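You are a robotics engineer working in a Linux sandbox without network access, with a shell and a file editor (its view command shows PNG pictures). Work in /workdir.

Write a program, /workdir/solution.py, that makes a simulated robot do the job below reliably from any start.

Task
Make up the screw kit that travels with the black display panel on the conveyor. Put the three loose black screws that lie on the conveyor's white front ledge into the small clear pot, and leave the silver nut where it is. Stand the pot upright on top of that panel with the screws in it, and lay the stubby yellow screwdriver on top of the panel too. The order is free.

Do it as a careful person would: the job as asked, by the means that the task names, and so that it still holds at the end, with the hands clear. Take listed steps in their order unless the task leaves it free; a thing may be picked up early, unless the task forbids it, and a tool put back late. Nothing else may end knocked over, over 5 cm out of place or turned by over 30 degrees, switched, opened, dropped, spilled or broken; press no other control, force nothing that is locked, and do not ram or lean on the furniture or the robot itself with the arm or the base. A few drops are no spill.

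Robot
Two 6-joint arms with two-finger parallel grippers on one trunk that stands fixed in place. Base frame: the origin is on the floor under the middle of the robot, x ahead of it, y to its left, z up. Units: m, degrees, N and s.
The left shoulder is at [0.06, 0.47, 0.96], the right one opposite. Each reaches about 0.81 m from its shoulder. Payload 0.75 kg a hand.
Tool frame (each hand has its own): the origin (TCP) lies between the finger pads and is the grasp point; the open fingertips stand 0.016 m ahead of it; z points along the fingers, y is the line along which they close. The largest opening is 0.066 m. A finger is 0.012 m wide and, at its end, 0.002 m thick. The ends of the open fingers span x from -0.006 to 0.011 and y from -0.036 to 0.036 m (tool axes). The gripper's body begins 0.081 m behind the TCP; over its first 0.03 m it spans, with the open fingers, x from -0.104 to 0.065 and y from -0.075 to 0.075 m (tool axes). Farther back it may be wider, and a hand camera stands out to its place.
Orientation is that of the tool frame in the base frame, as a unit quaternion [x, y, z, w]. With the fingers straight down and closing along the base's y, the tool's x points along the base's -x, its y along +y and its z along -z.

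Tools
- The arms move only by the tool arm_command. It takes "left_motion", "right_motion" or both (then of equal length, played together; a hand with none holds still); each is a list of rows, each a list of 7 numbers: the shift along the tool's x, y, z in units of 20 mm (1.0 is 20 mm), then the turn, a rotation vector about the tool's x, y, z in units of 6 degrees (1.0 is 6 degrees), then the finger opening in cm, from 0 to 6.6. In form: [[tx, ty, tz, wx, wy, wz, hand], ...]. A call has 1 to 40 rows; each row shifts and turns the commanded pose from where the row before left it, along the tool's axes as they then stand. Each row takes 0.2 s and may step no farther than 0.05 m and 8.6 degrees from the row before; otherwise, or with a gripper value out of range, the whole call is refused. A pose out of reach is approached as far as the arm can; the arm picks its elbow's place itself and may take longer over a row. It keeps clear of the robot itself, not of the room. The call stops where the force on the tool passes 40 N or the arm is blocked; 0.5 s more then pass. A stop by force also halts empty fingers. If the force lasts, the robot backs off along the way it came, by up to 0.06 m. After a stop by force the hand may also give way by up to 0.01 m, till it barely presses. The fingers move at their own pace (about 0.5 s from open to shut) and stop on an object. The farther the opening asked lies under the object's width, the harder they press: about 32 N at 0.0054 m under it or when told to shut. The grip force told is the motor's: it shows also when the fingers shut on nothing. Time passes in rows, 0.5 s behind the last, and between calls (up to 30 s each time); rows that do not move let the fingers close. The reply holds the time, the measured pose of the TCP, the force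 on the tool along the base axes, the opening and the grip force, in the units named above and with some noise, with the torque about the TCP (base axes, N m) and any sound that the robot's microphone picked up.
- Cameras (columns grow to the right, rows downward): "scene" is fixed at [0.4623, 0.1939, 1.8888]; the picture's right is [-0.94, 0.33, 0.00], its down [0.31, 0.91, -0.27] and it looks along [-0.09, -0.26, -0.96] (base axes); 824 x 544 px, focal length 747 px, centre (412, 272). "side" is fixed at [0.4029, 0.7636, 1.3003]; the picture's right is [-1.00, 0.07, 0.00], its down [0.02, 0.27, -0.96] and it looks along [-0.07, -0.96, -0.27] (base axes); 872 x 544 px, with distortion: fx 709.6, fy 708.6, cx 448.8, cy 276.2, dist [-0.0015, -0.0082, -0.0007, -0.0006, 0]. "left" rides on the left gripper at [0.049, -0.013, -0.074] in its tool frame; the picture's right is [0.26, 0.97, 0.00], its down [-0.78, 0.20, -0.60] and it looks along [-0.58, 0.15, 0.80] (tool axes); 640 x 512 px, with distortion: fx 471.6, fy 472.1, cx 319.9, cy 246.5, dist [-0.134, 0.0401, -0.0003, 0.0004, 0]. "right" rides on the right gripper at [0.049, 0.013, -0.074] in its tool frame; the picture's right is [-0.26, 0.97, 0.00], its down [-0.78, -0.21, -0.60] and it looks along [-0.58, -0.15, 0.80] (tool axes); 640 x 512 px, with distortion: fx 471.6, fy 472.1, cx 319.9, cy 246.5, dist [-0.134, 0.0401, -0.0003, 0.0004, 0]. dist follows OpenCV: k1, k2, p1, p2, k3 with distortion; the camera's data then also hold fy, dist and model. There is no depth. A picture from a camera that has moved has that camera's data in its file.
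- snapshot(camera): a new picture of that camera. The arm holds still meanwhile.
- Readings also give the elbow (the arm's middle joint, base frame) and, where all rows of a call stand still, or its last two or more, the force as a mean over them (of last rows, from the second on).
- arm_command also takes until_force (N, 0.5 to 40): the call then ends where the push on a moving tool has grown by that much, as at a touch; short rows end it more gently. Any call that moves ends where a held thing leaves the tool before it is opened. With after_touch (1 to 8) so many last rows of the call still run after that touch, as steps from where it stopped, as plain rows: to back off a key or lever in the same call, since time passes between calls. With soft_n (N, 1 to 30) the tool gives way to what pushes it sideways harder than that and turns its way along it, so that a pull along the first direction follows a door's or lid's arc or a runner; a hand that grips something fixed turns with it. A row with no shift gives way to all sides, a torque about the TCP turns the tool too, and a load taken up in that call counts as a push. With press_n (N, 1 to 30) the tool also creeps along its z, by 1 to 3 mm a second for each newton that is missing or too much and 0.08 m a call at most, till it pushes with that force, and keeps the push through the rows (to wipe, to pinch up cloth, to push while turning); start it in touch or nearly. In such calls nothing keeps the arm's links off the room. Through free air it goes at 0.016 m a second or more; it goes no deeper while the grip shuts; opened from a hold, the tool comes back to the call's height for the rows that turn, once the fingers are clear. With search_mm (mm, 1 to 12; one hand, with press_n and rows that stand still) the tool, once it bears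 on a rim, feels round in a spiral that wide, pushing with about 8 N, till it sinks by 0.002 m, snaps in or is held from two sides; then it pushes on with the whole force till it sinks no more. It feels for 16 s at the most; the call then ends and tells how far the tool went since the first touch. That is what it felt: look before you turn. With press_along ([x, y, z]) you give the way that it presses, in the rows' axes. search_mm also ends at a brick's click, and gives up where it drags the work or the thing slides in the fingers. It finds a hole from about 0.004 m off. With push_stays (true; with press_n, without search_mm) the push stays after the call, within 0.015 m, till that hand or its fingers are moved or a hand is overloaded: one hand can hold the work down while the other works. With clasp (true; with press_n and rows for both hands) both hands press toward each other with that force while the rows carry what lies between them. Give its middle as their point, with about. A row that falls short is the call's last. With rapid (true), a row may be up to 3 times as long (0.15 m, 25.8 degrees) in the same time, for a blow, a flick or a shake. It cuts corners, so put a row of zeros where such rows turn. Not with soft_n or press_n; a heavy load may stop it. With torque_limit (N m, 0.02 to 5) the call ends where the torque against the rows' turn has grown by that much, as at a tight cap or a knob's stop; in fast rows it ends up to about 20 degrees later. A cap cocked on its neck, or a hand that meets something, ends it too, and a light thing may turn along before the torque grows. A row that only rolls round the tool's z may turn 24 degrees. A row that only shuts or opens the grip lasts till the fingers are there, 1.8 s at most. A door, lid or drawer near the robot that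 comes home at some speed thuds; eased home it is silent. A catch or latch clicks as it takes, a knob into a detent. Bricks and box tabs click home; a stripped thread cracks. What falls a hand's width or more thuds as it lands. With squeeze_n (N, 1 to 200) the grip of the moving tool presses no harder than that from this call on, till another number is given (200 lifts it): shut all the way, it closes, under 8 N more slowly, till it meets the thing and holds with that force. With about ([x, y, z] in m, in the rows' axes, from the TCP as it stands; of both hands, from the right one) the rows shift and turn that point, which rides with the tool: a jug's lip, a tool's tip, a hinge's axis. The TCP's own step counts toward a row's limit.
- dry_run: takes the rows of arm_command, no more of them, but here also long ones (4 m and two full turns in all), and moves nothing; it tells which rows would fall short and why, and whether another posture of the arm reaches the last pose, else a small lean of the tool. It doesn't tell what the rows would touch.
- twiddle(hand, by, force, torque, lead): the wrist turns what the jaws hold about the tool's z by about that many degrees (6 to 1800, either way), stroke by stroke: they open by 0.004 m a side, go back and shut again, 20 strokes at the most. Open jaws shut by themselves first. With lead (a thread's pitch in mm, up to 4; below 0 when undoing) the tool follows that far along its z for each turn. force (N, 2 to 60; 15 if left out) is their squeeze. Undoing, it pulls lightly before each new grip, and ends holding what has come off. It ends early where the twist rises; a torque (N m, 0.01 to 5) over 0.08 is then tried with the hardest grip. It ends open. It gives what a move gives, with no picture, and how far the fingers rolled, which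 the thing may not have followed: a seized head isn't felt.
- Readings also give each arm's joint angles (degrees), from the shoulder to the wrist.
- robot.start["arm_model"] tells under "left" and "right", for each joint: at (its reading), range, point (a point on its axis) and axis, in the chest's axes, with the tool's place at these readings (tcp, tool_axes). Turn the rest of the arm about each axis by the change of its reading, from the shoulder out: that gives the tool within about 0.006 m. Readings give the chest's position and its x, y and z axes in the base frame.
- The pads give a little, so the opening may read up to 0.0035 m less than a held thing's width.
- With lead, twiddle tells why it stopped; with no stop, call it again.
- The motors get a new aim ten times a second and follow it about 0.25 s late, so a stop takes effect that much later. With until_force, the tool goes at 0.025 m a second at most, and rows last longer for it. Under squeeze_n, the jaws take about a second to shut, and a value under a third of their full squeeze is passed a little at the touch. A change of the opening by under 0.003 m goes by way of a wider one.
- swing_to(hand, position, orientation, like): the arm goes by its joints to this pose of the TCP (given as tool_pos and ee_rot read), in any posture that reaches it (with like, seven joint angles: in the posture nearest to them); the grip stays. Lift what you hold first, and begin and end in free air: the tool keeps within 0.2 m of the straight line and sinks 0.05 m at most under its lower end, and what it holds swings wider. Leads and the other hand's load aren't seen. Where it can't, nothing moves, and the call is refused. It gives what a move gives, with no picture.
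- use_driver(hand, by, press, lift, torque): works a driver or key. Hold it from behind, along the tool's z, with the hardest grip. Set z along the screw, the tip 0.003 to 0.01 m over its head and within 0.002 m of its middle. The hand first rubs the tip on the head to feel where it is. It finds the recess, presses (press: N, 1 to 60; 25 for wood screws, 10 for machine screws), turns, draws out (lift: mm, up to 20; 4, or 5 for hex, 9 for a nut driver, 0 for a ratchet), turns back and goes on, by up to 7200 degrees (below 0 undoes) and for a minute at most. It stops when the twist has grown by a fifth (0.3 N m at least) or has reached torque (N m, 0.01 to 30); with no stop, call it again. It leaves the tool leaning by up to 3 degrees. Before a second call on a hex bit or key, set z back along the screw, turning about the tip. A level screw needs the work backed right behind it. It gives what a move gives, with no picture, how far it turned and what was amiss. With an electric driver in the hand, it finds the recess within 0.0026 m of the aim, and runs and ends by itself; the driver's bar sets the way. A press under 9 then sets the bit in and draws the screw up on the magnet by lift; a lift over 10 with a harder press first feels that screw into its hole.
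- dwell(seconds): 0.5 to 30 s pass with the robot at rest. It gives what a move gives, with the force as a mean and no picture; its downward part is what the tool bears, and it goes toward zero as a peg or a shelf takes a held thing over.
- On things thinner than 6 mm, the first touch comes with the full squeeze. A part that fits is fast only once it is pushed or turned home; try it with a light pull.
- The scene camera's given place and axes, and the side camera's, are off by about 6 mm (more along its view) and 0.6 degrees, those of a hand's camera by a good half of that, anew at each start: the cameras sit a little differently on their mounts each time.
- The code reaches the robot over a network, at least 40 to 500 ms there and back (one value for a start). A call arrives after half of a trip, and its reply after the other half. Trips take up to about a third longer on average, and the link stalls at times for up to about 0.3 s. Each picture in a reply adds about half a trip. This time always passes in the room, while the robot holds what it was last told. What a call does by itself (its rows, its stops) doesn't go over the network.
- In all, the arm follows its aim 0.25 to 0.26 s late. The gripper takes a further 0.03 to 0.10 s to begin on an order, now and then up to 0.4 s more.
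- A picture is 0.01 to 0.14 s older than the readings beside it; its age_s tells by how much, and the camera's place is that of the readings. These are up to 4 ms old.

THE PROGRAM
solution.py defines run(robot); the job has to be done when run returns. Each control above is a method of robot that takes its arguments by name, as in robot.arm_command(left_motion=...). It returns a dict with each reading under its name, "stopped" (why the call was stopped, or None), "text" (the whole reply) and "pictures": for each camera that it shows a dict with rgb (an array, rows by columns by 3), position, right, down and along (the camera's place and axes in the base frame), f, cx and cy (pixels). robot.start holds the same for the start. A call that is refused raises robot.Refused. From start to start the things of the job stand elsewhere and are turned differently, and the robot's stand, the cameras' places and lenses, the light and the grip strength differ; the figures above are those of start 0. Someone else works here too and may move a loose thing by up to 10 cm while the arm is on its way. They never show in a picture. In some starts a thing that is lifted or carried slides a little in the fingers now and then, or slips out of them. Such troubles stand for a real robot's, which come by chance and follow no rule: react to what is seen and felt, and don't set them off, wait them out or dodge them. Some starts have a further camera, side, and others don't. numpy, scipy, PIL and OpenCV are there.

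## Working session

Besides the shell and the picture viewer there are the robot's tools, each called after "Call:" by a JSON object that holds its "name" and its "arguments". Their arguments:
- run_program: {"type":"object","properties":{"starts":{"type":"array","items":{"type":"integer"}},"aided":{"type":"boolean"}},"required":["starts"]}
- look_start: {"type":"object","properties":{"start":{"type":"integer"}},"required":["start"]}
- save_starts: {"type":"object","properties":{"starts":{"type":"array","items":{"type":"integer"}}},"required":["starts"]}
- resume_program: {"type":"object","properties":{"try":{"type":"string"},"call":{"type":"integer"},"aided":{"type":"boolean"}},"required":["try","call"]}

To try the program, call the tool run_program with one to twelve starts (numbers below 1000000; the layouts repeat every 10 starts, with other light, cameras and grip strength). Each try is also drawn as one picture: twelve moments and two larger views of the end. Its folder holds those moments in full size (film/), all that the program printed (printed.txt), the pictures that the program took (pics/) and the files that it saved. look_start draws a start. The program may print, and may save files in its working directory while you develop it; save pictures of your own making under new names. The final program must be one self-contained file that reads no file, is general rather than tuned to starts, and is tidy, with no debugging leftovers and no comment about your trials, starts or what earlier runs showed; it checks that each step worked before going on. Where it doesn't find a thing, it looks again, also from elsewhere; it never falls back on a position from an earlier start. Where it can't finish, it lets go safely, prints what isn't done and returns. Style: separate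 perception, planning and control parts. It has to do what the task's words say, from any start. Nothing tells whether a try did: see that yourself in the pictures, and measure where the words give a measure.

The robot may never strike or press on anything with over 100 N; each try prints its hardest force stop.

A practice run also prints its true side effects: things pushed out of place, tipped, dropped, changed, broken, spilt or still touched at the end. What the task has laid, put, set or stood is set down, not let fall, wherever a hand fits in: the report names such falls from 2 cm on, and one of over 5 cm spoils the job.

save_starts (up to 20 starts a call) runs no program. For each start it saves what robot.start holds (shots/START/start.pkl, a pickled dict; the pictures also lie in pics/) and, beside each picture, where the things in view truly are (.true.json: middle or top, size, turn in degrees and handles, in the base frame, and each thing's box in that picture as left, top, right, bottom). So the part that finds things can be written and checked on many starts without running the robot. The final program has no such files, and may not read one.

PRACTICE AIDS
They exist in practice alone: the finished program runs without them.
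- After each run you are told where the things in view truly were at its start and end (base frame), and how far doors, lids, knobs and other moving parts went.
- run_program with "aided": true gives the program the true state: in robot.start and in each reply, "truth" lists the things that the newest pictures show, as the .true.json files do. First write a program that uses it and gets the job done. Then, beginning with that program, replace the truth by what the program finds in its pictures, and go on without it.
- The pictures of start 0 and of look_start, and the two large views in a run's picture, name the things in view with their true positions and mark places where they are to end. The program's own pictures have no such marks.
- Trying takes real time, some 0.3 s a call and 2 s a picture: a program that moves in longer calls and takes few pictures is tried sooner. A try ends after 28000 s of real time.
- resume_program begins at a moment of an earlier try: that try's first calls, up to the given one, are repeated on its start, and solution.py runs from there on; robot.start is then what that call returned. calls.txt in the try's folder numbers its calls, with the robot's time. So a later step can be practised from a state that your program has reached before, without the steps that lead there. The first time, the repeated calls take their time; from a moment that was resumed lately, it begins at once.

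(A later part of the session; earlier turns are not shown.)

```bash
cd /workdir/dev && cat src/40_job.py; cat devtail.py
```

```text
HELD_GAP = {SCREW: (0.0015, 0.011), POT: (0.028, 0.041), DRIVER: (0.026, 0.041)}
SQUEEZE = {SCREW: 200, POT: 25, DRIVER: 200}
MOST_TRIES = {SCREW: 18, POT: 8, DRIVER: 8}
MOST_ROUNDS, CLOSING_ROUNDS, MOST_KNOCKS = 45, 4, 4
CAMERAS_DIFFER = 0.035
SCREW_AREA, LEAST_AREA_ADDED = (45e-6, 115e-6), 12e-6
HIGH_Z = 1.10


class Handler:
    """Picks up, carries and sets down things with one arm, steered by that arm's camera."""

    def __init__(self, robot, side):
        self.arm = Arm(robot, side)
        self.shoulder = self.arm.linkage.shoulder
        self.park_place = at_height(self.shoulder + [0.2, 0, 0], HIGH_Z)
        self.calibrated = False
        self.load, self.way_back = None, []

    def park(self):
        """Draw the empty hand up and aside, out of the fixed camera's sight."""
        arm = self.arm
        if np.linalg.norm(arm.tcp - self.park_place) < 0.03:
            return
        height = arm.tip[2] - (PANEL_Z if arm.tip[2] > PANEL_Z - 0.01 else LEDGE_Z)
        if height < 0.04:
            arm.move(arm.tcp + (0.055 - height) * UP, speed=0.08)
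        if arm.tcp[2] < HIGH_Z - 0.015:
            homeward = 0.7 * (HIGH_Z - arm.tcp[2]) * (self.shoulder - arm.tcp)
            arm.move(at_height(arm.tcp + homeward, HIGH_Z))
        arm.opening = FULL_GAP
        self.wind_toward(arm.twist)
        arm.anchor()

    def wind_toward(self, twist):
        """At the park place, turn the wrist to the same side of its stop as this twist."""
        self.arm.move(self.park_place, Attitude(np.sign(np.pi - twist) * 80 * DEG), speed=0.22)

    def calibrate(self, conveyor):
        """Measure the camera's mount over the ledge's free end, until two measures agree."""
        mounts = []
        for shift in (0.0, 0.03, -0.03, 0.06, 0.09, -0.06):
            spot = conveyor.ledge_at(self.shoulder[1] + np.sign(self.shoulder[1]) * shift)
            self.arm.move(spot - 0.03 * conveyor.inward + 0.085 * UP,
                          Attitude(conveyor.ledge.angle + np.pi), speed=0.2, rest=8)
            mount = self.arm.measure_mount()
            if mount is not None:
                self.arm.mount = mount
                if any(np.linalg.norm(mount[0] - other[0]) < 0.001 for other in mounts):
                    break
                mounts.append(mount)
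        self.calibrated = True
        self.park()

    # ---- looking

    def look_from(self, tcp, attitude):
        twist = wrist_posture(self.shoulder, tcp, attitude.axes)[1]
        if abs(twist - self.arm.twist) > 110 * DEG:
            self.park()
            self.wind_toward(twist)
        self.arm.opening = FULL_GAP
        self.arm.settle(tcp, attitude, 0.006, speed=0.18)
        return self.arm.look()

    def see(self, thing, within=0.016):
        """The thing as the camera finds it now, near where it was; None if it is not there."""
        found = FINDERS[thing.kind](self.arm.look(), thing.surroundings(within))
        found = [other for other in found if apart(other.point, thing.point) < 1.5 * within]
        return min(found, key=lambda other: apart(other.point, thing.point), default=None)

    def steer(self, thing, aim, attitude, height, tolerance):
        """Hover over a thing, and correct until the camera finds the hand in line with it."""
        for attempt in range(6):
            self.arm.settle(aim(thing, attitude) + height * UP, attitude, 0.7 * tolerance)
            kind, thing = thing.kind, self.see(thing)
            if thing is None:
                raise Setback(f"the {kind} is not seen where it was")
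            if apart(aim(thing, attitude), self.arm.tcp) < tolerance * (1 + 0.15 * attempt):
                return thing
        raise Setback(f"the hand does not come into line with the {thing.kind}")

    # ---- gripping

    def straddle(self, screw, attitude):
        """Stand the fingertips on the ledge with the screw's shank between them."""
        arm = self.arm
        arm.opening = 2 * OPEN_GAP[SCREW]
        screw = self.steer(screw, grip_tcp, attitude, 0.046, 0.004)
        arm.set_fingers(OPEN_GAP[SCREW])
        for _ in range(3):
            screw = self.steer(screw, grip_tcp, attitude, 0.012, 0.002)
            arm.touch_down(grip_tcp(screw, attitude), keep_touch=True)
            felt = screw.floor + (arm.tcp - grip_tcp(screw, attitude))[2]
            screw = screw.set_on(at_height(screw.point, felt))
            screw = self.see(screw) or screw
            along, across, _ = (grip_tcp(screw, attitude) - arm.tcp) @ arm.axes
            if abs(along) < 0.003 and abs(across) < 0.005:
                return screw
        raise Setback("the fingertips do not come down beside the screw")

    def grip(self, thing, attitude):
        """Close the fingers on a thing, and return it as it was last seen."""
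        arm = self.arm
        if thing.kind == SCREW:
            thing = self.straddle(thing, attitude)
        else:
            arm.opening = OPEN_GAP[thing.kind]
            thing = self.steer(thing, grip_tcp, attitude, 0.036, 0.0025)
            arm.settle(grip_tcp(thing, attitude), attitude, 0.0025, speed=0.05)
        self.load, self.way_back = thing.kind, [(arm.tcp, attitude)]
        arm.set_fingers(0, SQUEEZE[thing.kind])
        self.check_hold()
        return thing

    def check_hold(self):
        narrowest, widest = HELD_GAP[self.load]
        if not narrowest < self.arm.gap < widest:
            raise Setback(f"the {self.load} is not held: the gap is {self.arm.gap * 1000:.0f} mm")

    def carry(self, tcp, attitude):
        self.arm.settle(tcp, attitude, 0.004, speed=0.13)
        self.way_back.append((tcp, attitude))
        self.check_hold()

    # ---- letting go

    def set_down(self, tcp, attitude):
        """Lower the load until it is borne, let go, and back away along the fingers."""
        arm = self.arm
        arm.settle(tcp + 0.014 * UP, attitude, 0.004, speed=0.05)
        arm.touch_down(at_height(arm.tcp, tcp[2]))
        arm.set_fingers(arm.gap + 0.006)
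        arm.set_fingers(max(OPEN_GAP[self.load], arm.gap + 0.008))
        self.load = None
        arm.move(arm.tcp + 0.04 * UP - 0.04 * arm.axes[:, 2], speed=0.07)

    def put_back(self):
        """If anything is still in the fingers, take it back the way it came."""
        if self.load is not None and self.arm.gap > HELD_GAP[SCREW][0]:
            while len(self.way_back) > 1:
                self.arm.settle(*self.way_back.pop(), 0.006, speed=0.13)
            self.set_down(*self.way_back[0])
        self.load = None

    def release_in_pot(self, pot, attitude, screw_middle):
        """Dip the screw into the pot and let go; the fingers leave it shut, so they don't wedge."""
        arm = self.arm
        entry, bottom = (dip_offset(attitude, arm.gap + 0.005, screw_middle, depth)
                         for depth in (0.0, DROP_DEPTH))

        def above(target, attitude):
            return tip_to_tcp(target.point + 2 * entry - bottom, attitude)
        pot = self.steer(pot, above, attitude, 0.004, 0.002)
        self.check_hold()
        arm.move(tip_to_tcp(pot.point + bottom, attitude) + 0.001 * UP, speed=0.03)
        arm.set_fingers(arm.gap + 0.0052)
        arm.set_fingers(0)
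        arm.move(arm.tcp + 0.04 * UP, speed=0.05)
        if arm.gap > HELD_GAP[SCREW][0]:
            raise Setback("the screw is still between the fingers")
        self.load = None
        return pot


class Job:
    """Looks at the conveyor, does the next thing that is not yet done, and looks again."""

    def __init__(self, robot):
        self.robot = robot
        self.hands = [Handler(robot, side) for side in ("left", "right")]
        self.conveyor = self.layout = None
        self.placed, self.unconfirmed = {}, []
        self.screws_in_pot, self.black_in_pot = 0, 0.0
        self.tries, self.misses, self.searches = Counter(), Counter(), Counter()

    # ---- knowing where things are

    def choose_hand(self, plan_for):
        """The hand with the cheapest plan, and that plan; None if neither has one."""
        plans = {hand: plan_for(Planner(hand.shoulder, self.layout)) for hand in self.hands}
        hand = min(plans, key=lambda hand: total_cost(plans[hand]) + self.misses[hand] // 2
                   - 4 * apart(hand.arm.tcp, hand.park_place))
        if np.isinf(total_cost(plans[hand])):
            return None, None
        for other in self.hands:
            if other is not hand:
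                other.park()
        if not hand.calibrated:
            hand.calibrate(self.layout.conveyor)
        return hand, plans[hand]

    def is_phantom(self, thing):
        """Whether a hand has twice looked in vain for such a thing at this very spot."""
        return sum(other.kind == thing.kind and apart(other.point, thing.point) < 0.004
                   for other in self.unconfirmed) >= 2

    def map_scene(self):
        """Map the ledge; what has been carried and is not there is looked for on the panel."""
        view = View(self.robot.snapshot(camera="scene")["pictures"]["scene"])
        conveyor = self.conveyor = find_conveyor(view) or self.conveyor
        if conveyor is None:
            raise Setback("the conveyor and the panel are not seen")
        self.layout = Layout(conveyor, [thing for thing in find_things(view, conveyor.ledge)
                                        if not self.is_phantom(thing)])
        for kind in (DRIVER, POT):
            if kind in self.placed and kind in self.missing():
                self.layout.take_over(FINDERS[kind](view, conveyor.screen))

    def look_down_on(self, point, height):
        """A view from whichever hand gets over the point best; None if neither does."""
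        hand, plan = self.choose_hand(lambda planner: [planner.look(point, height)])
        return hand and hand.look_from(plan[0].tcp, plan[0].attitude)

    def missing(self):
        """The kinds of things of which fewer are known than the job has."""
        wanted = {DRIVER: 1, POT: 1, SCREW: min(SCREW_COUNT - self.screws_in_pot, 1)}
        return tuple(kind for kind in wanted if len(self.layout.every(kind)) < wanted[kind])

    def clear_hands(self):
        for hand in self.hands:
            hand.put_back()
            hand.park()

    def survey(self):
        """Map the scene, and search with the hands' cameras for what the fixed one lacks."""
        self.clear_hands()
        self.map_scene()
        if self.missing() and self.searches[self.missing()] < 2:
            self.search()
            self.searches[self.missing()] += 1
            self.clear_hands()

    def search(self):
        """Look from close by into the pot, at what was set down, and along the ledge."""
        conveyor = self.layout.conveyor
        if SCREW in self.missing() and POT not in self.missing():
            self.count_screws(self.layout.the(POT))
        patches = [self.placed[kind].surroundings(0.04) for kind in self.missing()
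                   if kind in self.placed]
        patches += [replace(conveyor.ledge, centre=conveyor.ledge_at(y), half_y=0.09)
                    for y in np.arange(-0.4, 0.41, 0.08)]
        for patch in patches:
            view = self.missing() and self.look_down_on(patch.centre, HIGH_Z - FINGERTIP[2])
            if view:
                self.layout.take_over([thing for thing in find_things(view, patch)
                                       if thing.kind != SCREW or not is_panel(thing.floor)])

    def look_closer(self, hand, thing, attitude):
        """Find the thing again from the hand that is to grip it, and fit the layout to that."""
        tcp = viewpoint(thing.point, attitude, thing.floor + 0.075)
        inward = self.layout.conveyor.inward
        tcp -= max((tcp - thing.point) @ inward - 0.01, 0) * inward
        nearby = replace(self.layout.conveyor.ledge, half_y=0.11,
                         centre=self.layout.conveyor.ledge_at(thing.point[1]))
        seen = find_things(hand.look_from(tcp, attitude), nearby)
        match = min((other for other in seen if other.kind == thing.kind),
                    key=lambda other: apart(other.point, thing.point), default=None)
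        if match is None or apart(match.point, thing.point) > CAMERAS_DIFFER:
            self.unconfirmed.append(thing)
            raise Setback(f"the {thing.kind} is not seen where it was")
        self.layout.shift(at_height(match.point - thing.point, 0))
        self.layout.take_over(seen)
        return match

    def count_screws(self, pot):
        """Look into the pot; the screws in it show by the area that they cover."""
        view = self.look_down_on(pot.point, pot.floor + 0.07)
        found = view and find_pot(view, pot.surroundings(CAMERAS_DIFFER))
        if found:
            area = black_area_in(view, found[0])
            count = self.screws_in_pot + (area > self.black_in_pot + LEAST_AREA_ADDED)
            fewest, most = area // SCREW_AREA[1] + 1, area // SCREW_AREA[0]
            self.screws_in_pot, self.black_in_pot = int(min(max(count, fewest), most)), area

    # ---- the steps

    def planner(self, hand):
        """A planner for poses that the hand gets to without unwinding its wrist."""
        return Planner(hand.shoulder, self.layout, hand.arm.twist)

    def take(self, thing, patch):
        """Grip a thing that is to go onto a patch or, without one, into the pot.

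        Returns the hand, the thing as gripped, the grip and the release; None if no hand can.
        """
        hand, plan = self.choose_hand(lambda planner: planner.move(thing, patch))
        if hand is None:
            return None
        self.misses[hand] += 1
        thing = self.look_closer(hand, thing, plan[0].attitude)
        if patch:
            patch = patch.shifted(self.layout.conveyor.ledge.centre - self.conveyor.ledge.centre)
        grip, release = self.planner(hand).move(thing, patch)
        if np.isinf(grip.cost):
            return None
        thing = hand.grip(thing, grip.attitude)
        self.misses.clear()
        release.tcp = release.tcp + (hand.arm.tcp - grip.tcp) * UP
        return hand, thing, replace(grip, tcp=hand.arm.tcp), release

    def move_onto(self, thing, patch):
        """Take a thing to a free spot of a patch; False if no hand can."""
        taken = self.take(thing, patch)
        if taken is None:
            return False
        hand, thing, grip, release = taken
        there = self.placed[thing.kind] = carried(thing, grip, release)
        above = release.tcp + (0.028 if is_panel(there.floor) else 0.048) * UP
        for pose in self.planner(hand).way(thing, grip, above) + [(above, release.attitude)]:
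            hand.carry(*pose)
        hand.set_down(release.tcp, release.attitude)
        return True

    def put_in_pot(self, screw):
        """Take a screw into the pot; False if no hand can."""
        taken = self.take(screw, None)
        if taken is None:
            return False
        hand, screw, grip, drop = taken
        screw_middle = (screw.point - hand.arm.tip) @ hand.arm.axes[:, 0]
        pot = self.layout.the(POT)
        pot = pot.set_on(at_height(pot.point, pot.floor + screw.floor - LEDGE_Z))
        above = tip_to_tcp(at_height(pot.point - 0.018 * heading(drop.attitude.yaw),
                                     pot.floor + POT_HEIGHT + 0.020), drop.attitude)
        for pose in self.planner(hand).way(screw, grip, above) + [(above, drop.attitude)]:
            hand.carry(*pose)
        pot = hand.see(pot, 0.02)
        if pot is None:
            raise Setback("the pot is not seen where it was")
        self.count_screws(hand.release_in_pot(pot, drop.attitude, screw_middle))
        return True

    def next_thing(self):
        """The screwdriver goes first and the pot last, so nothing passes over the filled pot."""
        for kind in (DRIVER, SCREW, POT) if self.layout.the(POT) else (DRIVER,):
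            things = [thing for thing in self.layout.every(kind) if not is_panel(thing.floor)]
            if things and self.tries[kind] < MOST_TRIES[kind]:
                self.tries[kind] += 1
                return things[self.tries[kind] % len(things)]
        return None

    def handle(self, thing):
        """Take a thing to its place, or else shift what is in the way of that along the ledge."""
        conveyor, pot = self.layout.conveyor, self.layout.the(POT)
        if (self.put_in_pot(thing) if thing.kind == SCREW
                else self.move_onto(thing, place_for(conveyor, thing.kind))):
            return
        middle = replace(conveyor.ledge, centre=conveyor.ledge_at(0.0), half_y=0.16)
        movable = [thing]
        if pot is not None and pot is not thing and not is_panel(pot.floor):
            too_near = apart(thing.spine, pot.point).min() < 0.09
            if too_near or thing.kind == SCREW and middle.inset(pot.point) < 0.03:
                movable.insert(0, pot)
        if not any(self.move_onto(other, middle) for other in movable):
            raise Setback(f"no hand can take the {thing.kind} from where it is")

    def undone(self):
        """What the last survey shows not to be done."""
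        if self.layout is None:
            return ["the conveyor and the panel were not found"]
        faults = [f"the {kind} is not on the panel" for kind in (DRIVER, POT)
                  if not any(is_panel(thing.floor) for thing in self.layout.every(kind))]
        if self.screws_in_pot < SCREW_COUNT:
            faults.append(f"only {self.screws_in_pot} of {SCREW_COUNT} screws were seen in the pot")
        return faults

    def run(self):
        rounds_left = MOST_ROUNDS
        while rounds_left:
            rounds_left -= 1
            try:
                self.survey()
                thing = self.next_thing()
                if thing is None or rounds_left < CLOSING_ROUNDS:
                    break
                self.handle(thing)
            except (Setback, self.robot.Refused) as setback:
                print(f"Setback: {setback}")
            if sum(hand.arm.knocks for hand in self.hands) > MOST_KNOCKS:
                rounds_left = min(rounds_left, CLOSING_ROUNDS)
        faults = self.undone()
        print("Not done: " + "; ".join(faults) if faults else
              "Done: the pot with the screws and the screwdriver are on the panel")


def run(robot):
    Job(robot).run()


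# ---- development log
import pickle as _pickle, sys as _sys, builtins as _b
np.set_printoptions(precision=4, suppress=True, linewidth=200)
_run = run
_LOG = []
_F = open('trace.txt', 'w')
def print(*a, **k):
    _b.print(*a, **k, file=_F); _F.flush()
class _Spy:
    def __init__(s, r): s._r = r; s.start = r.start; s.Refused = r.Refused; s.n = 0
    def __getattr__(s, name):
        f = getattr(s._r, name)
        def g(**k):
            r = f(**k)
            if name == 'snapshot':
                print(f'#  pic {s.n} {k["camera"]}'); s.n += 1
                _LOG.append(dict(kind='pic', cam=k['camera'], pic={a: b for a, b in r['pictures'][k['camera']].items() if a != 'rgb'}, truth=r.get('truth')))
            else:
                _LOG.append(dict(kind=name, args=k, reply={a: b for a, b in r.items() if a != 'pictures'}))
                extra = [l for l in r['text'].split('\n') if not l.startswith(('left', 'right', 'chest', 'time_s'))]
                if extra: print('#  TEXT', r['time_s'], extra)
            return r
        return g
_look = Arm.look
def _l(s):
    v = _look(s); _LOG[-1].update(origin=v.origin, axes=v.axes, tcp=s.tcp, tool=s.axes, gap=s.gap); return v
Arm.look = _l
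_move = Arm.move
def _m(s, tcp, attitude=None, *a, **k):
    p = s.tcp
    _move(s, tcp, attitude, *a, **k)
    print(f'~  {s.side[0]} t={_LOG[-1]["reply"]["time_s"]} to {tcp} by {((tcp-p)*1e3).round(1)} err {((s.tcp-tcp)*1e3).round(1)} F {s.force} gap {s.gap}')
Arm.move = _m
_send = Arm.send
def _s(s, rows, **k):
    _send(s, rows, **k)
    if _sys._getframe(1).f_code.co_name != 'move': print(f'~    {_sys._getframe(1).f_code.co_name} tcp {s.tcp} F {s.force} gap {s.gap}')
Arm.send = _s
def _fmt(x):
    if isinstance(x, Thing): return f'{x.kind}{x.point}@{x.angle/DEG:.0f}/f{x.floor:.4f}'
    if isinstance(x, Attitude): return f'att{(x.angles/DEG).round()}'
    if isinstance(x, Choice): return f'[{x.cost:.2f} {_fmt(x.attitude)} {x.tcp}]'
    if isinstance(x, Handler): return x.arm.side
    if isinstance(x, Job): return f'job n={x.screws_in_pot} A={x.black_in_pot*1e6:.0f}'
    if isinstance(x, Patch): return f'patch{x.centre}'
    if isinstance(x, (list, tuple)): return '(' + ', '.join(map(_fmt, x)) + ')'
    if callable(x) or isinstance(x, (View, Layout, Planner)): return '.'
    return f'{x:.4f}' if isinstance(x, float) else str(x)
def _trace(c, name):
    f = getattr(c, name)
    def g(*a, **k):
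        r = f(*a, **k)
        print('>', name, _fmt(a[:1]) if name in ('see', 'count_screws') else _fmt(a[1:]), '->', _fmt(r), _fmt(a[0].layout.things) if name in ('map_scene', 'look_closer') else '')
        return r
    setattr(c, name, g)
for _n in ('see', 'grip'): _trace(Handler, _n)
for _n in ('choose_hand', 'map_scene', 'look_closer', 'count_screws', 'take'): _trace(Job, _n)
def run(robot):
    try: _run(_Spy(robot))
    finally:
        _pickle.dump(_LOG, open('log.pkl', 'wb'))
        for l in open('trace.txt'):
            if l.startswith(('SETBACK', 'Setback', 'Not done', 'Done')): _b.print(l.rstrip()[:200])
```

Call:
{"name": "run_program", "arguments": {"starts": [140,139,138,150,151,152,153,154,155,156,157,159]}}

```text
start 140: the program ran to its end; ended at 300 s after 196 calls; force stops 0; side effects: none; picture: runs/023_start140/film.png
truly, at the start (base frame, m): black screw middle [0.373, -0.178, 0.903], turned -90.0 degrees; small pot middle [0.349, -0.094, 0.915], turned -158.0 degrees; black screw middle [0.373, -0.042, 0.903], turned -90.0 degrees; black screw middle [0.353, 0.032, 0.903], turned -90.0 degrees; display panel middle [0.562, -0.031, 1.011], turned -90.0 degrees; stubby screwdriver middle [0.357, 0.163, 0.916], turned -148.0 degrees; front panel screw middle [0.492, -0.076, 1.022], turned to 1440.0 degrees (shut 0.0, open 1440.0); conveyor roller middle [0.441, 0.46, 0.881], turned to 0.0 degrees (shut 0.0, open 360.0); conveyor roller middle [0.441, 0.511, 0.881], turned to 0.0 degrees (shut 0.0, open 360.0); conveyor roller middle [0.441, 0.41, 0.881], turned to 0.0 degrees (shut 0.0, open 360.0); conveyor roller middle [0.441, 0.562, 0.881], turned to 0.0 degrees (shut 0.0, open 360.0); conveyor roller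 middle [0.441, 0.359, 0.881], turned to 0.0 degrees (shut 0.0, open 360.0); steel nut middle [0.363, 0.27, 0.903], turned -90.0 degrees; conveyor roller middle [0.441, -0.149, 0.881], turned to 0.0 degrees (shut 0.0, open 360.0); conveyor roller middle [0.441, -0.098, 0.881], turned to 0.0 degrees (shut 0.0, open 360.0); conveyor roller middle [0.441, -0.2, 0.881], turned to 0.0 degrees (shut 0.0, open 360.0)
truly, at the end (base frame, m): black screw middle [0.537, 0.063, 1.032], turned 94.0 degrees; small pot middle [0.538, 0.066, 1.035], turned -150.0 degrees; black screw middle [0.54, 0.07, 1.027], turned 53.0 degrees; black screw middle [0.538, 0.064, 1.027], turned -129.0 degrees; display panel middle [0.562, -0.031, 1.011], turned -90.0 degrees; stubby screwdriver middle [0.547, 0.145, 1.036], turned 167.0 degrees; conveyor roller middle [0.441, -0.454, 0.881], turned to 0.0 degrees (shut 0.0, open 360.0); conveyor roller middle [0.441, -0.505, 0.881], turned to 0.0 degrees (shut 0.0, open 360.0); conveyor roller middle [0.441, -0.403, 0.881], turned to 0.0 degrees (shut 0.0, open 360.0); conveyor roller middle [0.441, -0.556, 0.881], turned to -0.0 degrees (shut 0.0, open 360.0); steel nut middle [0.363, 0.27, 0.903], turned -90.0 degrees; conveyor roller middle [0.441, 0.359, 0.881], turned to 0.0 degrees (shut 0.0, open 360.0); conveyor roller middle [0.441, -0.352, 0.881], turned to 0.0 degrees (shut 0.0, open 360.0); conveyor roller middle [0.441, 0.308, 0.881], turned to 0.0 degrees (shut 0.0, open 360.0); conveyor roller middle [0.441, -0.657, 0.881], turned to -0.0 degrees (shut 0.0, open 360.0); conveyor roller middle [0.441, 0.257, 0.881], turned to 0.0 degrees (shut 0.0, open 360.0)
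truly, parts that move: front panel screw turns from 0 (shut) to 1440 (open) degrees: 1440 at the start, 1440 to 1440 on the way, 1440 at the end; conveyor roller turns from 0 (shut) to 360 (open) degrees: 0 at the start, 0 to 0 on the way, 0 at the end; conveyor roller turns from 0 (shut) to 360 (open) degrees: 0 at the start, 0 to 0 on the way, 0 at the end; conveyor roller turns from 0 (shut) to 360 (open) degrees: 0 at the start, 0 to 0 on the way, 0 at the end; conveyor roller turns from 0 (shut) to 360 (open) degrees: 0 at the start, 0 to 0 on the way, 0 at the end; conveyor roller turns from 0 (shut) to 360 (open) degrees: 0 at the start, 0 to 0 on the way, 0 at the end; conveyor roller turns from 0 (shut) to 360 (open) degrees: 0 at the start, -0.2 to 0 on the way, -0.2 at the end; conveyor roller turns from 0 (shut) to 360 (open) degrees: 0 at the start, -0.2 to 0 on the way, -0.1 at the end
Done: the pot with the screws and the screwdriver are on the panel

start 139: the program ran to its end; ended at 334 s after 198 calls; force stops 0; side effects: none; picture: runs/023_start139/film.png
truly, at the start (base frame, m): black screw middle [0.323, -0.178, 0.903], turned -90.0 degrees; small pot middle [0.306, -0.095, 0.915], turned 26.0 degrees; black screw middle [0.323, -0.042, 0.903], turned -90.0 degrees; black screw middle [0.303, 0.032, 0.903], turned -90.0 degrees; display panel middle [0.512, -0.031, 1.011], turned -90.0 degrees; stubby screwdriver middle [0.283, 0.133, 0.916], turned -126.0 degrees; front panel screw middle [0.442, -0.076, 1.022], turned to 1440.0 degrees (shut 0.0, open 1440.0); conveyor roller middle [0.391, 0.46, 0.881], turned to 0.0 degrees (shut 0.0, open 360.0); conveyor roller middle [0.391, 0.511, 0.881], turned to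 0.0 degrees (shut 0.0, open 360.0); conveyor roller middle [0.391, 0.41, 0.881], turned to 0.0 degrees (shut 0.0, open 360.0); conveyor roller middle [0.391, 0.562, 0.881], turned to 0.0 degrees (shut 0.0, open 360.0); conveyor roller middle [0.391, -0.098, 0.881], turned to 0.0 degrees (shut 0.0, open 360.0); conveyor roller middle [0.391, -0.149, 0.881], turned to 0.0 degrees (shut 0.0, open 360.0); conveyor roller middle [0.391, 0.359, 0.881], turned to 0.0 degrees (shut 0.0, open 360.0); conveyor roller middle [0.391, -0.048, 0.881], turned to 0.0 degrees (shut 0.0, open 360.0); conveyor roller middle [0.391, -0.2, 0.881], turned to 0.0 degrees (shut 0.0, open 360.0)
truly, at the end (base frame, m): black screw middle [0.483, 0.065, 1.027], turned -54.0 degrees; small pot middle [0.485, 0.064, 1.035], turned 57.0 degrees; black screw middle [0.485, 0.061, 1.036], turned -56.0 degrees; black screw middle [0.488, 0.063, 1.031], turned -97.0 degrees; display panel middle [0.512, -0.031, 1.011], turned -90.0 degrees; stubby screwdriver middle [0.5, 0.141, 1.036], turned 166.0 degrees; conveyor roller middle [0.391, -0.454, 0.881], turned to 0.0 degrees (shut 0.0, open 360.0); conveyor roller middle [0.391, -0.505, 0.881], turned to 0.0 degrees (shut 0.0, open 360.0); conveyor roller middle [0.391, -0.403, 0.881], turned to 0.0 degrees (shut 0.0, open 360.0); conveyor roller middle [0.391, -0.556, 0.881], turned to -0.0 degrees (shut 0.0, open 360.0); conveyor roller middle [0.391, -0.352, 0.881], turned to 0.0 degrees (shut 0.0, open 360.0); conveyor roller middle [0.391, -0.606, 0.881], turned to -0.0 degrees (shut 0.0, open 360.0); steel nut middle [0.313, 0.27, 0.903], turned -90.0 degrees; conveyor roller middle [0.391, 0.308, 0.881], turned to 0.0 degrees (shut 0.0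, open 360.0); conveyor roller middle [0.391, -0.657, 0.881], turned to -0.0 degrees (shut 0.0, open 360.0); conveyor roller middle [0.391, -0.251, 0.881], turned to 0.0 degrees (shut 0.0, open 360.0)
truly, parts that move: front panel screw turns from 0 (shut) to 1440 (open) degrees: 1440 at the start, 1440 to 1440 on the way, 1440 at the end; conveyor roller turns from 0 (shut) to 360 (open) degrees: 0 at the start, 0 to 0 on the way, 0 at the end; conveyor roller turns from 0 (shut) to 360 (open) degrees: 0 at the start, 0 to 0 on the way, 0 at the end; conveyor roller turns from 0 (shut) to 360 (open) degrees: 0 at the start, 0 to 0 on the way, 0 at the end; conveyor roller turns from 0 (shut) to 360 (open) degrees: 0 at the start, 0 to 0 on the way, 0 at the end; conveyor roller turns from 0 (shut) to 360 (open) degrees: 0 at the start, 0 to 0 on the way, -0 at the end; conveyor roller turns from 0 (shut) to 360 (open) degrees: 0 at the start, 0 to 0 on the way, -0 at the end; conveyor roller turns from 0 (shut) to 360 (open) degrees: 0 at the start, 0 to 0 on the way, 0 at the end
Setback: the screwdriver is not seen where it was
Done: the pot with the screws and the screwdriver are on the panel

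start 138: the program ran to its end; ended at 296 s after 199 calls; force stops 0; side effects: none; picture: runs/023_start138/film.png
truly, at the start (base frame, m): black screw middle [0.323, -0.078, 0.903], turned -90.0 degrees; small pot middle [0.303, -0.029, 0.915], turned 135.0 degrees; black screw middle [0.323, 0.058, 0.903], turned -90.0 degrees; black screw middle [0.303, 0.132, 0.903], turned -90.0 degrees; display panel middle [0.512, 0.069, 1.011], turned -90.0 degrees; stubby screwdriver middle [0.294, 0.232, 0.916], turned 30.0 degrees; front panel screw middle [0.442, 0.024, 1.022], turned to 1440.0 degrees (shut 0.0, open 1440.0); conveyor roller middle [0.391, 0.154, 0.881], turned to 0.0 degrees (shut 0.0, open 360.0); conveyor roller middle [0.391, 0.205, 0.881], turned to 0.0 degrees (shut 0.0, open 360.0); conveyor roller middle [0.391, 0.103, 0.881], turned to 0.0 degrees (shut 0.0, open 360.0); conveyor roller middle [0.391, 0.256, 0.881], turned to 0.0 degrees (shut 0.0, open 360.0); conveyor roller middle [0.391, -0.1, 0.881], turned to 0.0 degrees (shut 0.0, open 360.0); conveyor roller middle [0.391, -0.049, 0.881], turned to 0.0 degrees (shut 0.0, open 360.0); conveyor roller middle [0.391, -0.151, 0.881], turned to 0.0 degrees (shut 0.0, open 360.0); conveyor roller middle [0.391, 0.052, 0.881], turned to 0.0 degrees (shut 0.0, open 360.0); conveyor roller middle [0.391, 0.306, 0.881], turned to 0.0 degrees (shut 0.0, open 360.0)
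truly, at the end (base frame, m): black screw middle [0.496, 0.149, 1.027], turned -33.0 degrees; small pot middle [0.493, 0.148, 1.035], turned 167.0 degrees; black screw middle [0.489, 0.151, 1.034], turned 153.0 degrees; black screw middle [0.331, 0.058, 0.91], turned 170.0 degrees; display panel middle [0.512, 0.069, 1.011], turned -90.0 degrees; stubby screwdriver middle [0.493, 0.237, 1.036], turned 15.0 degrees; steel nut middle [0.313, 0.37, 0.903], turned -90.0 degrees; conveyor roller middle [0.391, 0.459, 0.881], turned to 0.0 degrees (shut 0.0, open 360.0); conveyor roller middle [0.391, 0.51, 0.881], turned to 0.0 degrees (shut 0.0, open 360.0); conveyor roller middle [0.391, -0.456, 0.881], turned to -0.0 degrees (shut 0.0, open 360.0); conveyor roller middle [0.391, -0.506, 0.881], turned to -0.0 degrees (shut 0.0, open 360.0); conveyor roller middle [0.391, 0.408, 0.881], turned to 0.0 degrees (shut 0.0, open 360.0); conveyor roller middle [0.391, -0.405, 0.881], turned to 0.0 degrees (shut 0.0, open 360.0); conveyor roller middle [0.391, 0.56, 0.881], turned to 0.0 degrees (shut 0.0, open 360.0); conveyor roller middle [0.391, -0.557, 0.881], turned to -0.0 degrees (shut 0.0, open 360.0); conveyor roller middle [0.391, 0.357, 0.881], turned to 0.0 degrees (shut 0.0, open 360.0)
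truly, parts that move: front panel screw turns from 0 (shut) to 1440 (open) degrees: 1440 at the start, 1440 to 1440 on the way, 1440 at the end; conveyor roller turns from 0 (shut) to 360 (open) degrees: 0 at the start, 0 to 0.2 on the way, 0.2 at the end; conveyor roller turns from 0 (shut) to 360 (open) degrees: 0 at the start, 0 to 0.2 on the way, 0.2 at the end; conveyor roller turns from 0 (shut) to 360 (open) degrees: 0 at the start, 0 to 0.2 on the way, 0.2 at the end; conveyor roller turns from 0 (shut) to 360 (open) degrees: 0 at the start, 0 to 0 on the way, 0 at the end; conveyor roller turns from 0 (shut) to 360 (open) degrees: 0 at the start, 0 to 0.1 on the way, 0.1 at the end; conveyor roller turns from 0 (shut) to 360 (open) degrees: 0 at the start, 0 to 0.1 on the way, 0.1 at the end; conveyor roller turns from 0 (shut) to 360 (open) degrees: 0 at the start, 0 to 0 on the way, 0 at the end
Setback: the screw is still between the fingers
Done: the pot with the screws and the screwdriver are on the panel

start 150: the program ran to its end; ended at 312 s after 195 calls; force stops 0; side effects: none; picture: runs/023_start150/film.png
truly, at the start (base frame, m): black screw middle [0.373, -0.178, 0.903], turned -90.0 degrees; small pot middle [0.349, -0.094, 0.915], turned -158.0 degrees; black screw middle [0.373, -0.042, 0.903], turned -90.0 degrees; black screw middle [0.353, 0.032, 0.903], turned -90.0 degrees; display panel middle [0.562, -0.031, 1.011], turned -90.0 degrees; stubby screwdriver middle [0.357, 0.163, 0.916], turned -149.0 degrees; front panel screw middle [0.492, -0.076, 1.022], turned to 1440.0 degrees (shut 0.0, open 1440.0); conveyor roller middle [0.441, -0.2, 0.881], turned to 0.0 degrees (shut 0.0, open 360.0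); conveyor roller middle [0.441, -0.149, 0.881], turned to 0.0 degrees (shut 0.0, open 360.0); conveyor roller middle [0.441, -0.251, 0.881], turned to 0.0 degrees (shut 0.0, open 360.0); conveyor roller middle [0.441, 0.105, 0.881], turned to 0.0 degrees (shut 0.0, open 360.0); conveyor roller middle [0.441, 0.054, 0.881], turned to 0.0 degrees (shut 0.0, open 360.0); conveyor roller middle [0.441, -0.098, 0.881], turned to 0.0 degrees (shut 0.0, open 360.0); steel nut middle [0.363, 0.27, 0.903], turned -90.0 degrees; conveyor roller middle [0.441, -0.302, 0.881], turned to 0.0 degrees (shut 0.0, open 360.0); conveyor roller middle [0.441, 0.156, 0.881], turned to 0.0 degrees (shut 0.0, open 360.0)
truly, at the end (base frame, m): black screw middle [0.538, 0.043, 1.027], turned -50.0 degrees; small pot middle [0.54, 0.043, 1.035], turned -123.0 degrees; black screw middle [0.539, 0.046, 1.032], turned 14.0 degrees; black screw middle [0.542, 0.038, 1.027], turned 118.0 degrees; display panel middle [0.559, -0.033, 1.011], turned -90.0 degrees; stubby screwdriver middle [0.524, 0.141, 1.036], turned 172.0 degrees; conveyor roller middle [0.441, -0.454, 0.881], turned to 0.0 degrees (shut 0.0, open 360.0); conveyor roller middle [0.441, -0.505, 0.881], turned to 0.0 degrees (shut 0.0, open 360.0); conveyor roller middle [0.441, -0.403, 0.881], turned to 0.0 degrees (shut 0.0, open 360.0); conveyor roller middle [0.441, 0.46, 0.881], turned to 0.0 degrees (shut 0.0, open 360.0); conveyor roller middle [0.441, 0.511, 0.881], turned to 0.0 degrees (shut 0.0, open 360.0); conveyor roller middle [0.441, -0.556, 0.881], turned to -0.0 degrees (shut 0.0, open 360.0); conveyor roller middle [0.441, 0.41, 0.881], turned to 0.0 degrees (shut 0.0, open 360.0); conveyor roller middle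 [0.441, 0.562, 0.881], turned to 0.0 degrees (shut 0.0, open 360.0); conveyor roller middle [0.441, -0.352, 0.881], turned to 0.0 degrees (shut 0.0, open 360.0); steel nut middle [0.363, 0.27, 0.903], turned -90.0 degrees
truly, parts that move: front panel screw turns from 0 (shut) to 1440 (open) degrees: 1440 at the start, 1440 to 1440 on the way, 1440 at the end; conveyor roller turns from 0 (shut) to 360 (open) degrees: 0 at the start, -0.4 to 0 on the way, -0.4 at the end; conveyor roller turns from 0 (shut) to 360 (open) degrees: 0 at the start, -0.4 to 2.3 on the way, 2.3 at the end; conveyor roller turns from 0 (shut) to 360 (open) degrees: 0 at the start, 0 to 0 on the way, 0 at the end; conveyor roller turns from 0 (shut) to 360 (open) degrees: 0 at the start, -0.4 to 0 on the way, -0.4 at the end; conveyor roller turns from 0 (shut) to 360 (open) degrees: 0 at the start, -0.4 to 2.4 on the way, 2.3 at the end; conveyor roller turns from 0 (shut) to 360 (open) degrees: 0 at the start, 0 to 0 on the way, 0 at the end; conveyor roller turns from 0 (shut) to 360 (open) degrees: 0 at the start, 0 to 0 on the way, 0 at the end
Done: the pot with the screws and the screwdriver are on the panel

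start 151: the program ran to its end; ended at 358 s after 189 calls; force stops 0; side effects: none; picture: runs/023_start151/film.png
truly, at the start (base frame, m): black screw middle [0.323, -0.128, 0.903], turned -90.0 degrees; small pot middle [0.321, -0.043, 0.915], turned -31.0 degrees; black screw middle [0.323, 0.008, 0.903], turned -90.0 degrees; black screw middle [0.303, 0.082, 0.903], turned -90.0 degrees; display panel middle [0.512, 0.019, 1.011], turned -90.0 degrees; stubby screwdriver middle [0.31, 0.206, 0.916], turned 14.0 degrees; front panel screw middle [0.442, -0.026, 1.022], turned to 1440.0 degrees (shut 0.0, open 1440.0); conveyor roller middle [0.391, 0.104, 0.881], turned to 0.0 degrees (shut 0.0, open 360.0); conveyor roller middle [0.391, 0.155, 0.881], turned to 0.0 degrees (shut 0.0, open 360.0); conveyor roller middle [0.391, -0.099, 0.881], turned to 0.0 degrees (shut 0.0, open 360.0); conveyor roller middle [0.391, -0.15, 0.881], turned to 0.0 degrees (shut 0.0, open 360.0); conveyor roller middle [0.391, 0.053, 0.881], turned to 0.0 degrees (shut 0.0, open 360.0); conveyor roller middle [0.391, -0.048, 0.881], turned to 0.0 degrees (shut 0.0, open 360.0); conveyor roller middle [0.391, 0.206, 0.881], turned to 0.0 degrees (shut 0.0, open 360.0); conveyor roller middle [0.391, -0.201, 0.881], turned to 0.0 degrees (shut 0.0, open 360.0); conveyor roller middle [0.391, 0.002, 0.881], turned to 0.0 degrees (shut 0.0, open 360.0)
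truly, at the end (base frame, m): black screw middle [0.489, 0.075, 1.027], turned -66.0 degrees; small pot middle [0.492, 0.073, 1.035], turned 3.0 degrees; black screw middle [0.493, 0.066, 1.031], turned -104.0 degrees; black screw middle [0.494, 0.074, 1.031], turned -95.0 degrees; display panel middle [0.512, 0.018, 1.011], turned -90.0 degrees; stubby screwdriver middle [0.494, 0.172, 1.036], turned -2.0 degrees; steel nut middle [0.313, 0.32, 0.903], turned -90.0 degrees; conveyor roller middle [0.391, -0.455, 0.881], turned to 0.0 degrees (shut 0.0, open 360.0); conveyor roller middle [0.391, -0.506, 0.881], turned to -0.0 degrees (shut 0.0, open 360.0); conveyor roller middle [0.391, -0.404, 0.881], turned to 0.0 degrees (shut 0.0, open 360.0); conveyor roller middle [0.391, 0.561, 0.881], turned to 0.0 degrees (shut 0.0, open 360.0); conveyor roller middle [0.391, -0.353, 0.881], turned to 0.0 degrees (shut 0.0, open 360.0); conveyor roller middle [0.391, 0.358, 0.881], turned to 0.0 degrees (shut 0.0, open 360.0); conveyor roller middle [0.391, 0.612, 0.881], turned to 0.0 degrees (shut 0.0, open 360.0); conveyor roller middle [0.391, -0.302, 0.881], turned to 0.0 degrees (shut 0.0, open 360.0); conveyor roller middle [0.391, 0.307, 0.881], turned to 0.0 degrees (shut 0.0, open 360.0)
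truly, parts that move: front panel screw turns from 0 (shut) to 1440 (open) degrees: 1440 at the start, 1440 to 1440 on the way, 1440 at the end; conveyor roller turns from 0 (shut) to 360 (open) degrees: 0 at the start, -0.2 to 3.4 on the way, 3.4 at the end; conveyor roller turns from 0 (shut) to 360 (open) degrees: 0 at the start, -0.2 to 0 on the way, -0.2 at the end; conveyor roller turns from 0 (shut) to 360 (open) degrees: 0 at the start, -0.2 to 3.4 on the way, 3.4 at the end; conveyor roller turns from 0 (shut) to 360 (open) degrees: 0 at the start, -0.2 to 0 on the way, -0.2 at the end; conveyor roller turns from 0 (shut) to 360 (open) degrees: 0 at the start, -0.2 to 3.4 on the way, 3.4 at the end; conveyor roller turns from 0 (shut) to 360 (open) degrees: 0 at the start, -0.2 to 3.4 on the way, 3.4 at the end; conveyor roller turns from 0 (shut) to 360 (open) degrees: 0 at the start, 0 to 0 on the way, 0 at the end
Setback: the screwdriver is not seen where it was
Done: the pot with the screws and the screwdriver are on the panel

start 152: the program ran to its end; ended at 362 s after 190 calls; force stops 0; side effects: none; picture: runs/023_start152/film.png
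truly, at the start (base frame, m): black screw middle [0.323, -0.078, 0.903], turned -90.0 degrees; small pot middle [0.332, -0.027, 0.915], turned -175.0 degrees; black screw middle [0.323, 0.058, 0.903], turned -90.0 degrees; black screw middle [0.303, 0.132, 0.903], turned -90.0 degrees; display panel middle [0.512, 0.069, 1.011], turned -90.0 degrees; stubby screwdriver middle [0.306, 0.263, 0.916], turned -148.0 degrees; front panel screw middle [0.442, 0.024, 1.022], turned to 1440.0 degrees (shut 0.0, open 1440.0); conveyor roller middle [0.391, -0.456, 0.881], turned to -0.0 degrees (shut 0.0, open 360.0); conveyor roller middle [0.391, -0.506, 0.881], turned to -0.0 degrees (shut 0.0, open 360.0); conveyor roller middle [0.391, -0.405, 0.881], turned to 0.0 degrees (shut 0.0, open 360.0); conveyor roller middle [0.391, -0.557, 0.881], turned to -0.0 degrees (shut 0.0, open 360.0); conveyor roller middle [0.391, -0.354, 0.881], turned to 0.0 degrees (shut 0.0, open 360.0); conveyor roller middle [0.391, -0.608, 0.881], turned to -0.0 degrees (shut 0.0, open 360.0); conveyor roller middle [0.391, 0.154, 0.881], turned to 0.0 degrees (shut 0.0, open 360.0); conveyor roller middle [0.391, 0.103, 0.881], turned to 0.0 degrees (shut 0.0, open 360.0); conveyor roller middle [0.391, 0.205, 0.881], turned to 0.0 degrees (shut 0.0, open 360.0)
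truly, at the end (base frame, m): black screw middle [0.49, 0.144, 1.032], turned -82.0 degrees; small pot middle [0.492, 0.143, 1.035], turned -161.0 degrees; black screw middle [0.494, 0.148, 1.027], turned 71.0 degrees; black screw middle [0.491, 0.141, 1.027], turned -80.0 degrees; display panel middle [0.512, 0.069, 1.011], turned -90.0 degrees; stubby screwdriver middle [0.54, 0.257, 1.036], turned 170.0 degrees; steel nut middle [0.313, 0.37, 0.903], turned -90.0 degrees; conveyor roller middle [0.391, -0.456, 0.881], turned to -0.0 degrees (shut 0.0, open 360.0); conveyor roller middle [0.391, 0.459, 0.881], turned to 0.0 degrees (shut 0.0, open 360.0); conveyor roller middle [0.391, -0.506, 0.881], turned to -0.0 degrees (shut 0.0, open 360.0); conveyor roller middle [0.391, 0.51, 0.881], turned to 0.0 degrees (shut 0.0, open 360.0); conveyor roller middle [0.391, 0.408, 0.881], turned to 0.0 degrees (shut 0.0, open 360.0); conveyor roller middle [0.391, -0.405, 0.881], turned to 0.0 degrees (shut 0.0, open 360.0); conveyor roller middle [0.391, -0.557, 0.881], turned to -0.0 degrees (shut 0.0, open 360.0); conveyor roller middle [0.391, 0.357, 0.881], turned to 0.0 degrees (shut 0.0, open 360.0); conveyor roller middle [0.391, -0.354, 0.881], turned to 0.0 degrees (shut 0.0, open 360.0)
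truly, parts that move: front panel screw turns from 0 (shut) to 1440 (open) degrees: 1440 at the start, 1440 to 1440 on the way, 1440 at the end; conveyor roller turns from 0 (shut) to 360 (open) degrees: -0 at the start, -0 to -0 on the way, -0 at the end; conveyor roller turns from 0 (shut) to 360 (open) degrees: -0 at the start, -0 to -0 on the way, -0 at the end; conveyor roller turns from 0 (shut) to 360 (open) degrees: 0 at the start, 0 to 0 on the way, 0 at the end; conveyor roller turns from 0 (shut) to 360 (open) degrees: -0 at the start, -0 to -0 on the way, -0 at the end; conveyor roller turns from 0 (shut) to 360 (open) degrees: 0 at the start, 0 to 0 on the way, 0 at the end; conveyor roller turns from 0 (shut) to 360 (open) degrees: -0 at the start, -0 to -0 on the way, -0 at the end; conveyor roller turns from 0 (shut) to 360 (open) degrees: 0 at the start, 0 to 0.1 on the way, 0 at the end
Setback: the screw is not seen where it was
Done: the pot with the screws and the screwdriver are on the panel

start 153: the program ran to its end; ended at 359 s after 212 calls; force stops 0; side effects: none; picture: runs/023_start153/film.png
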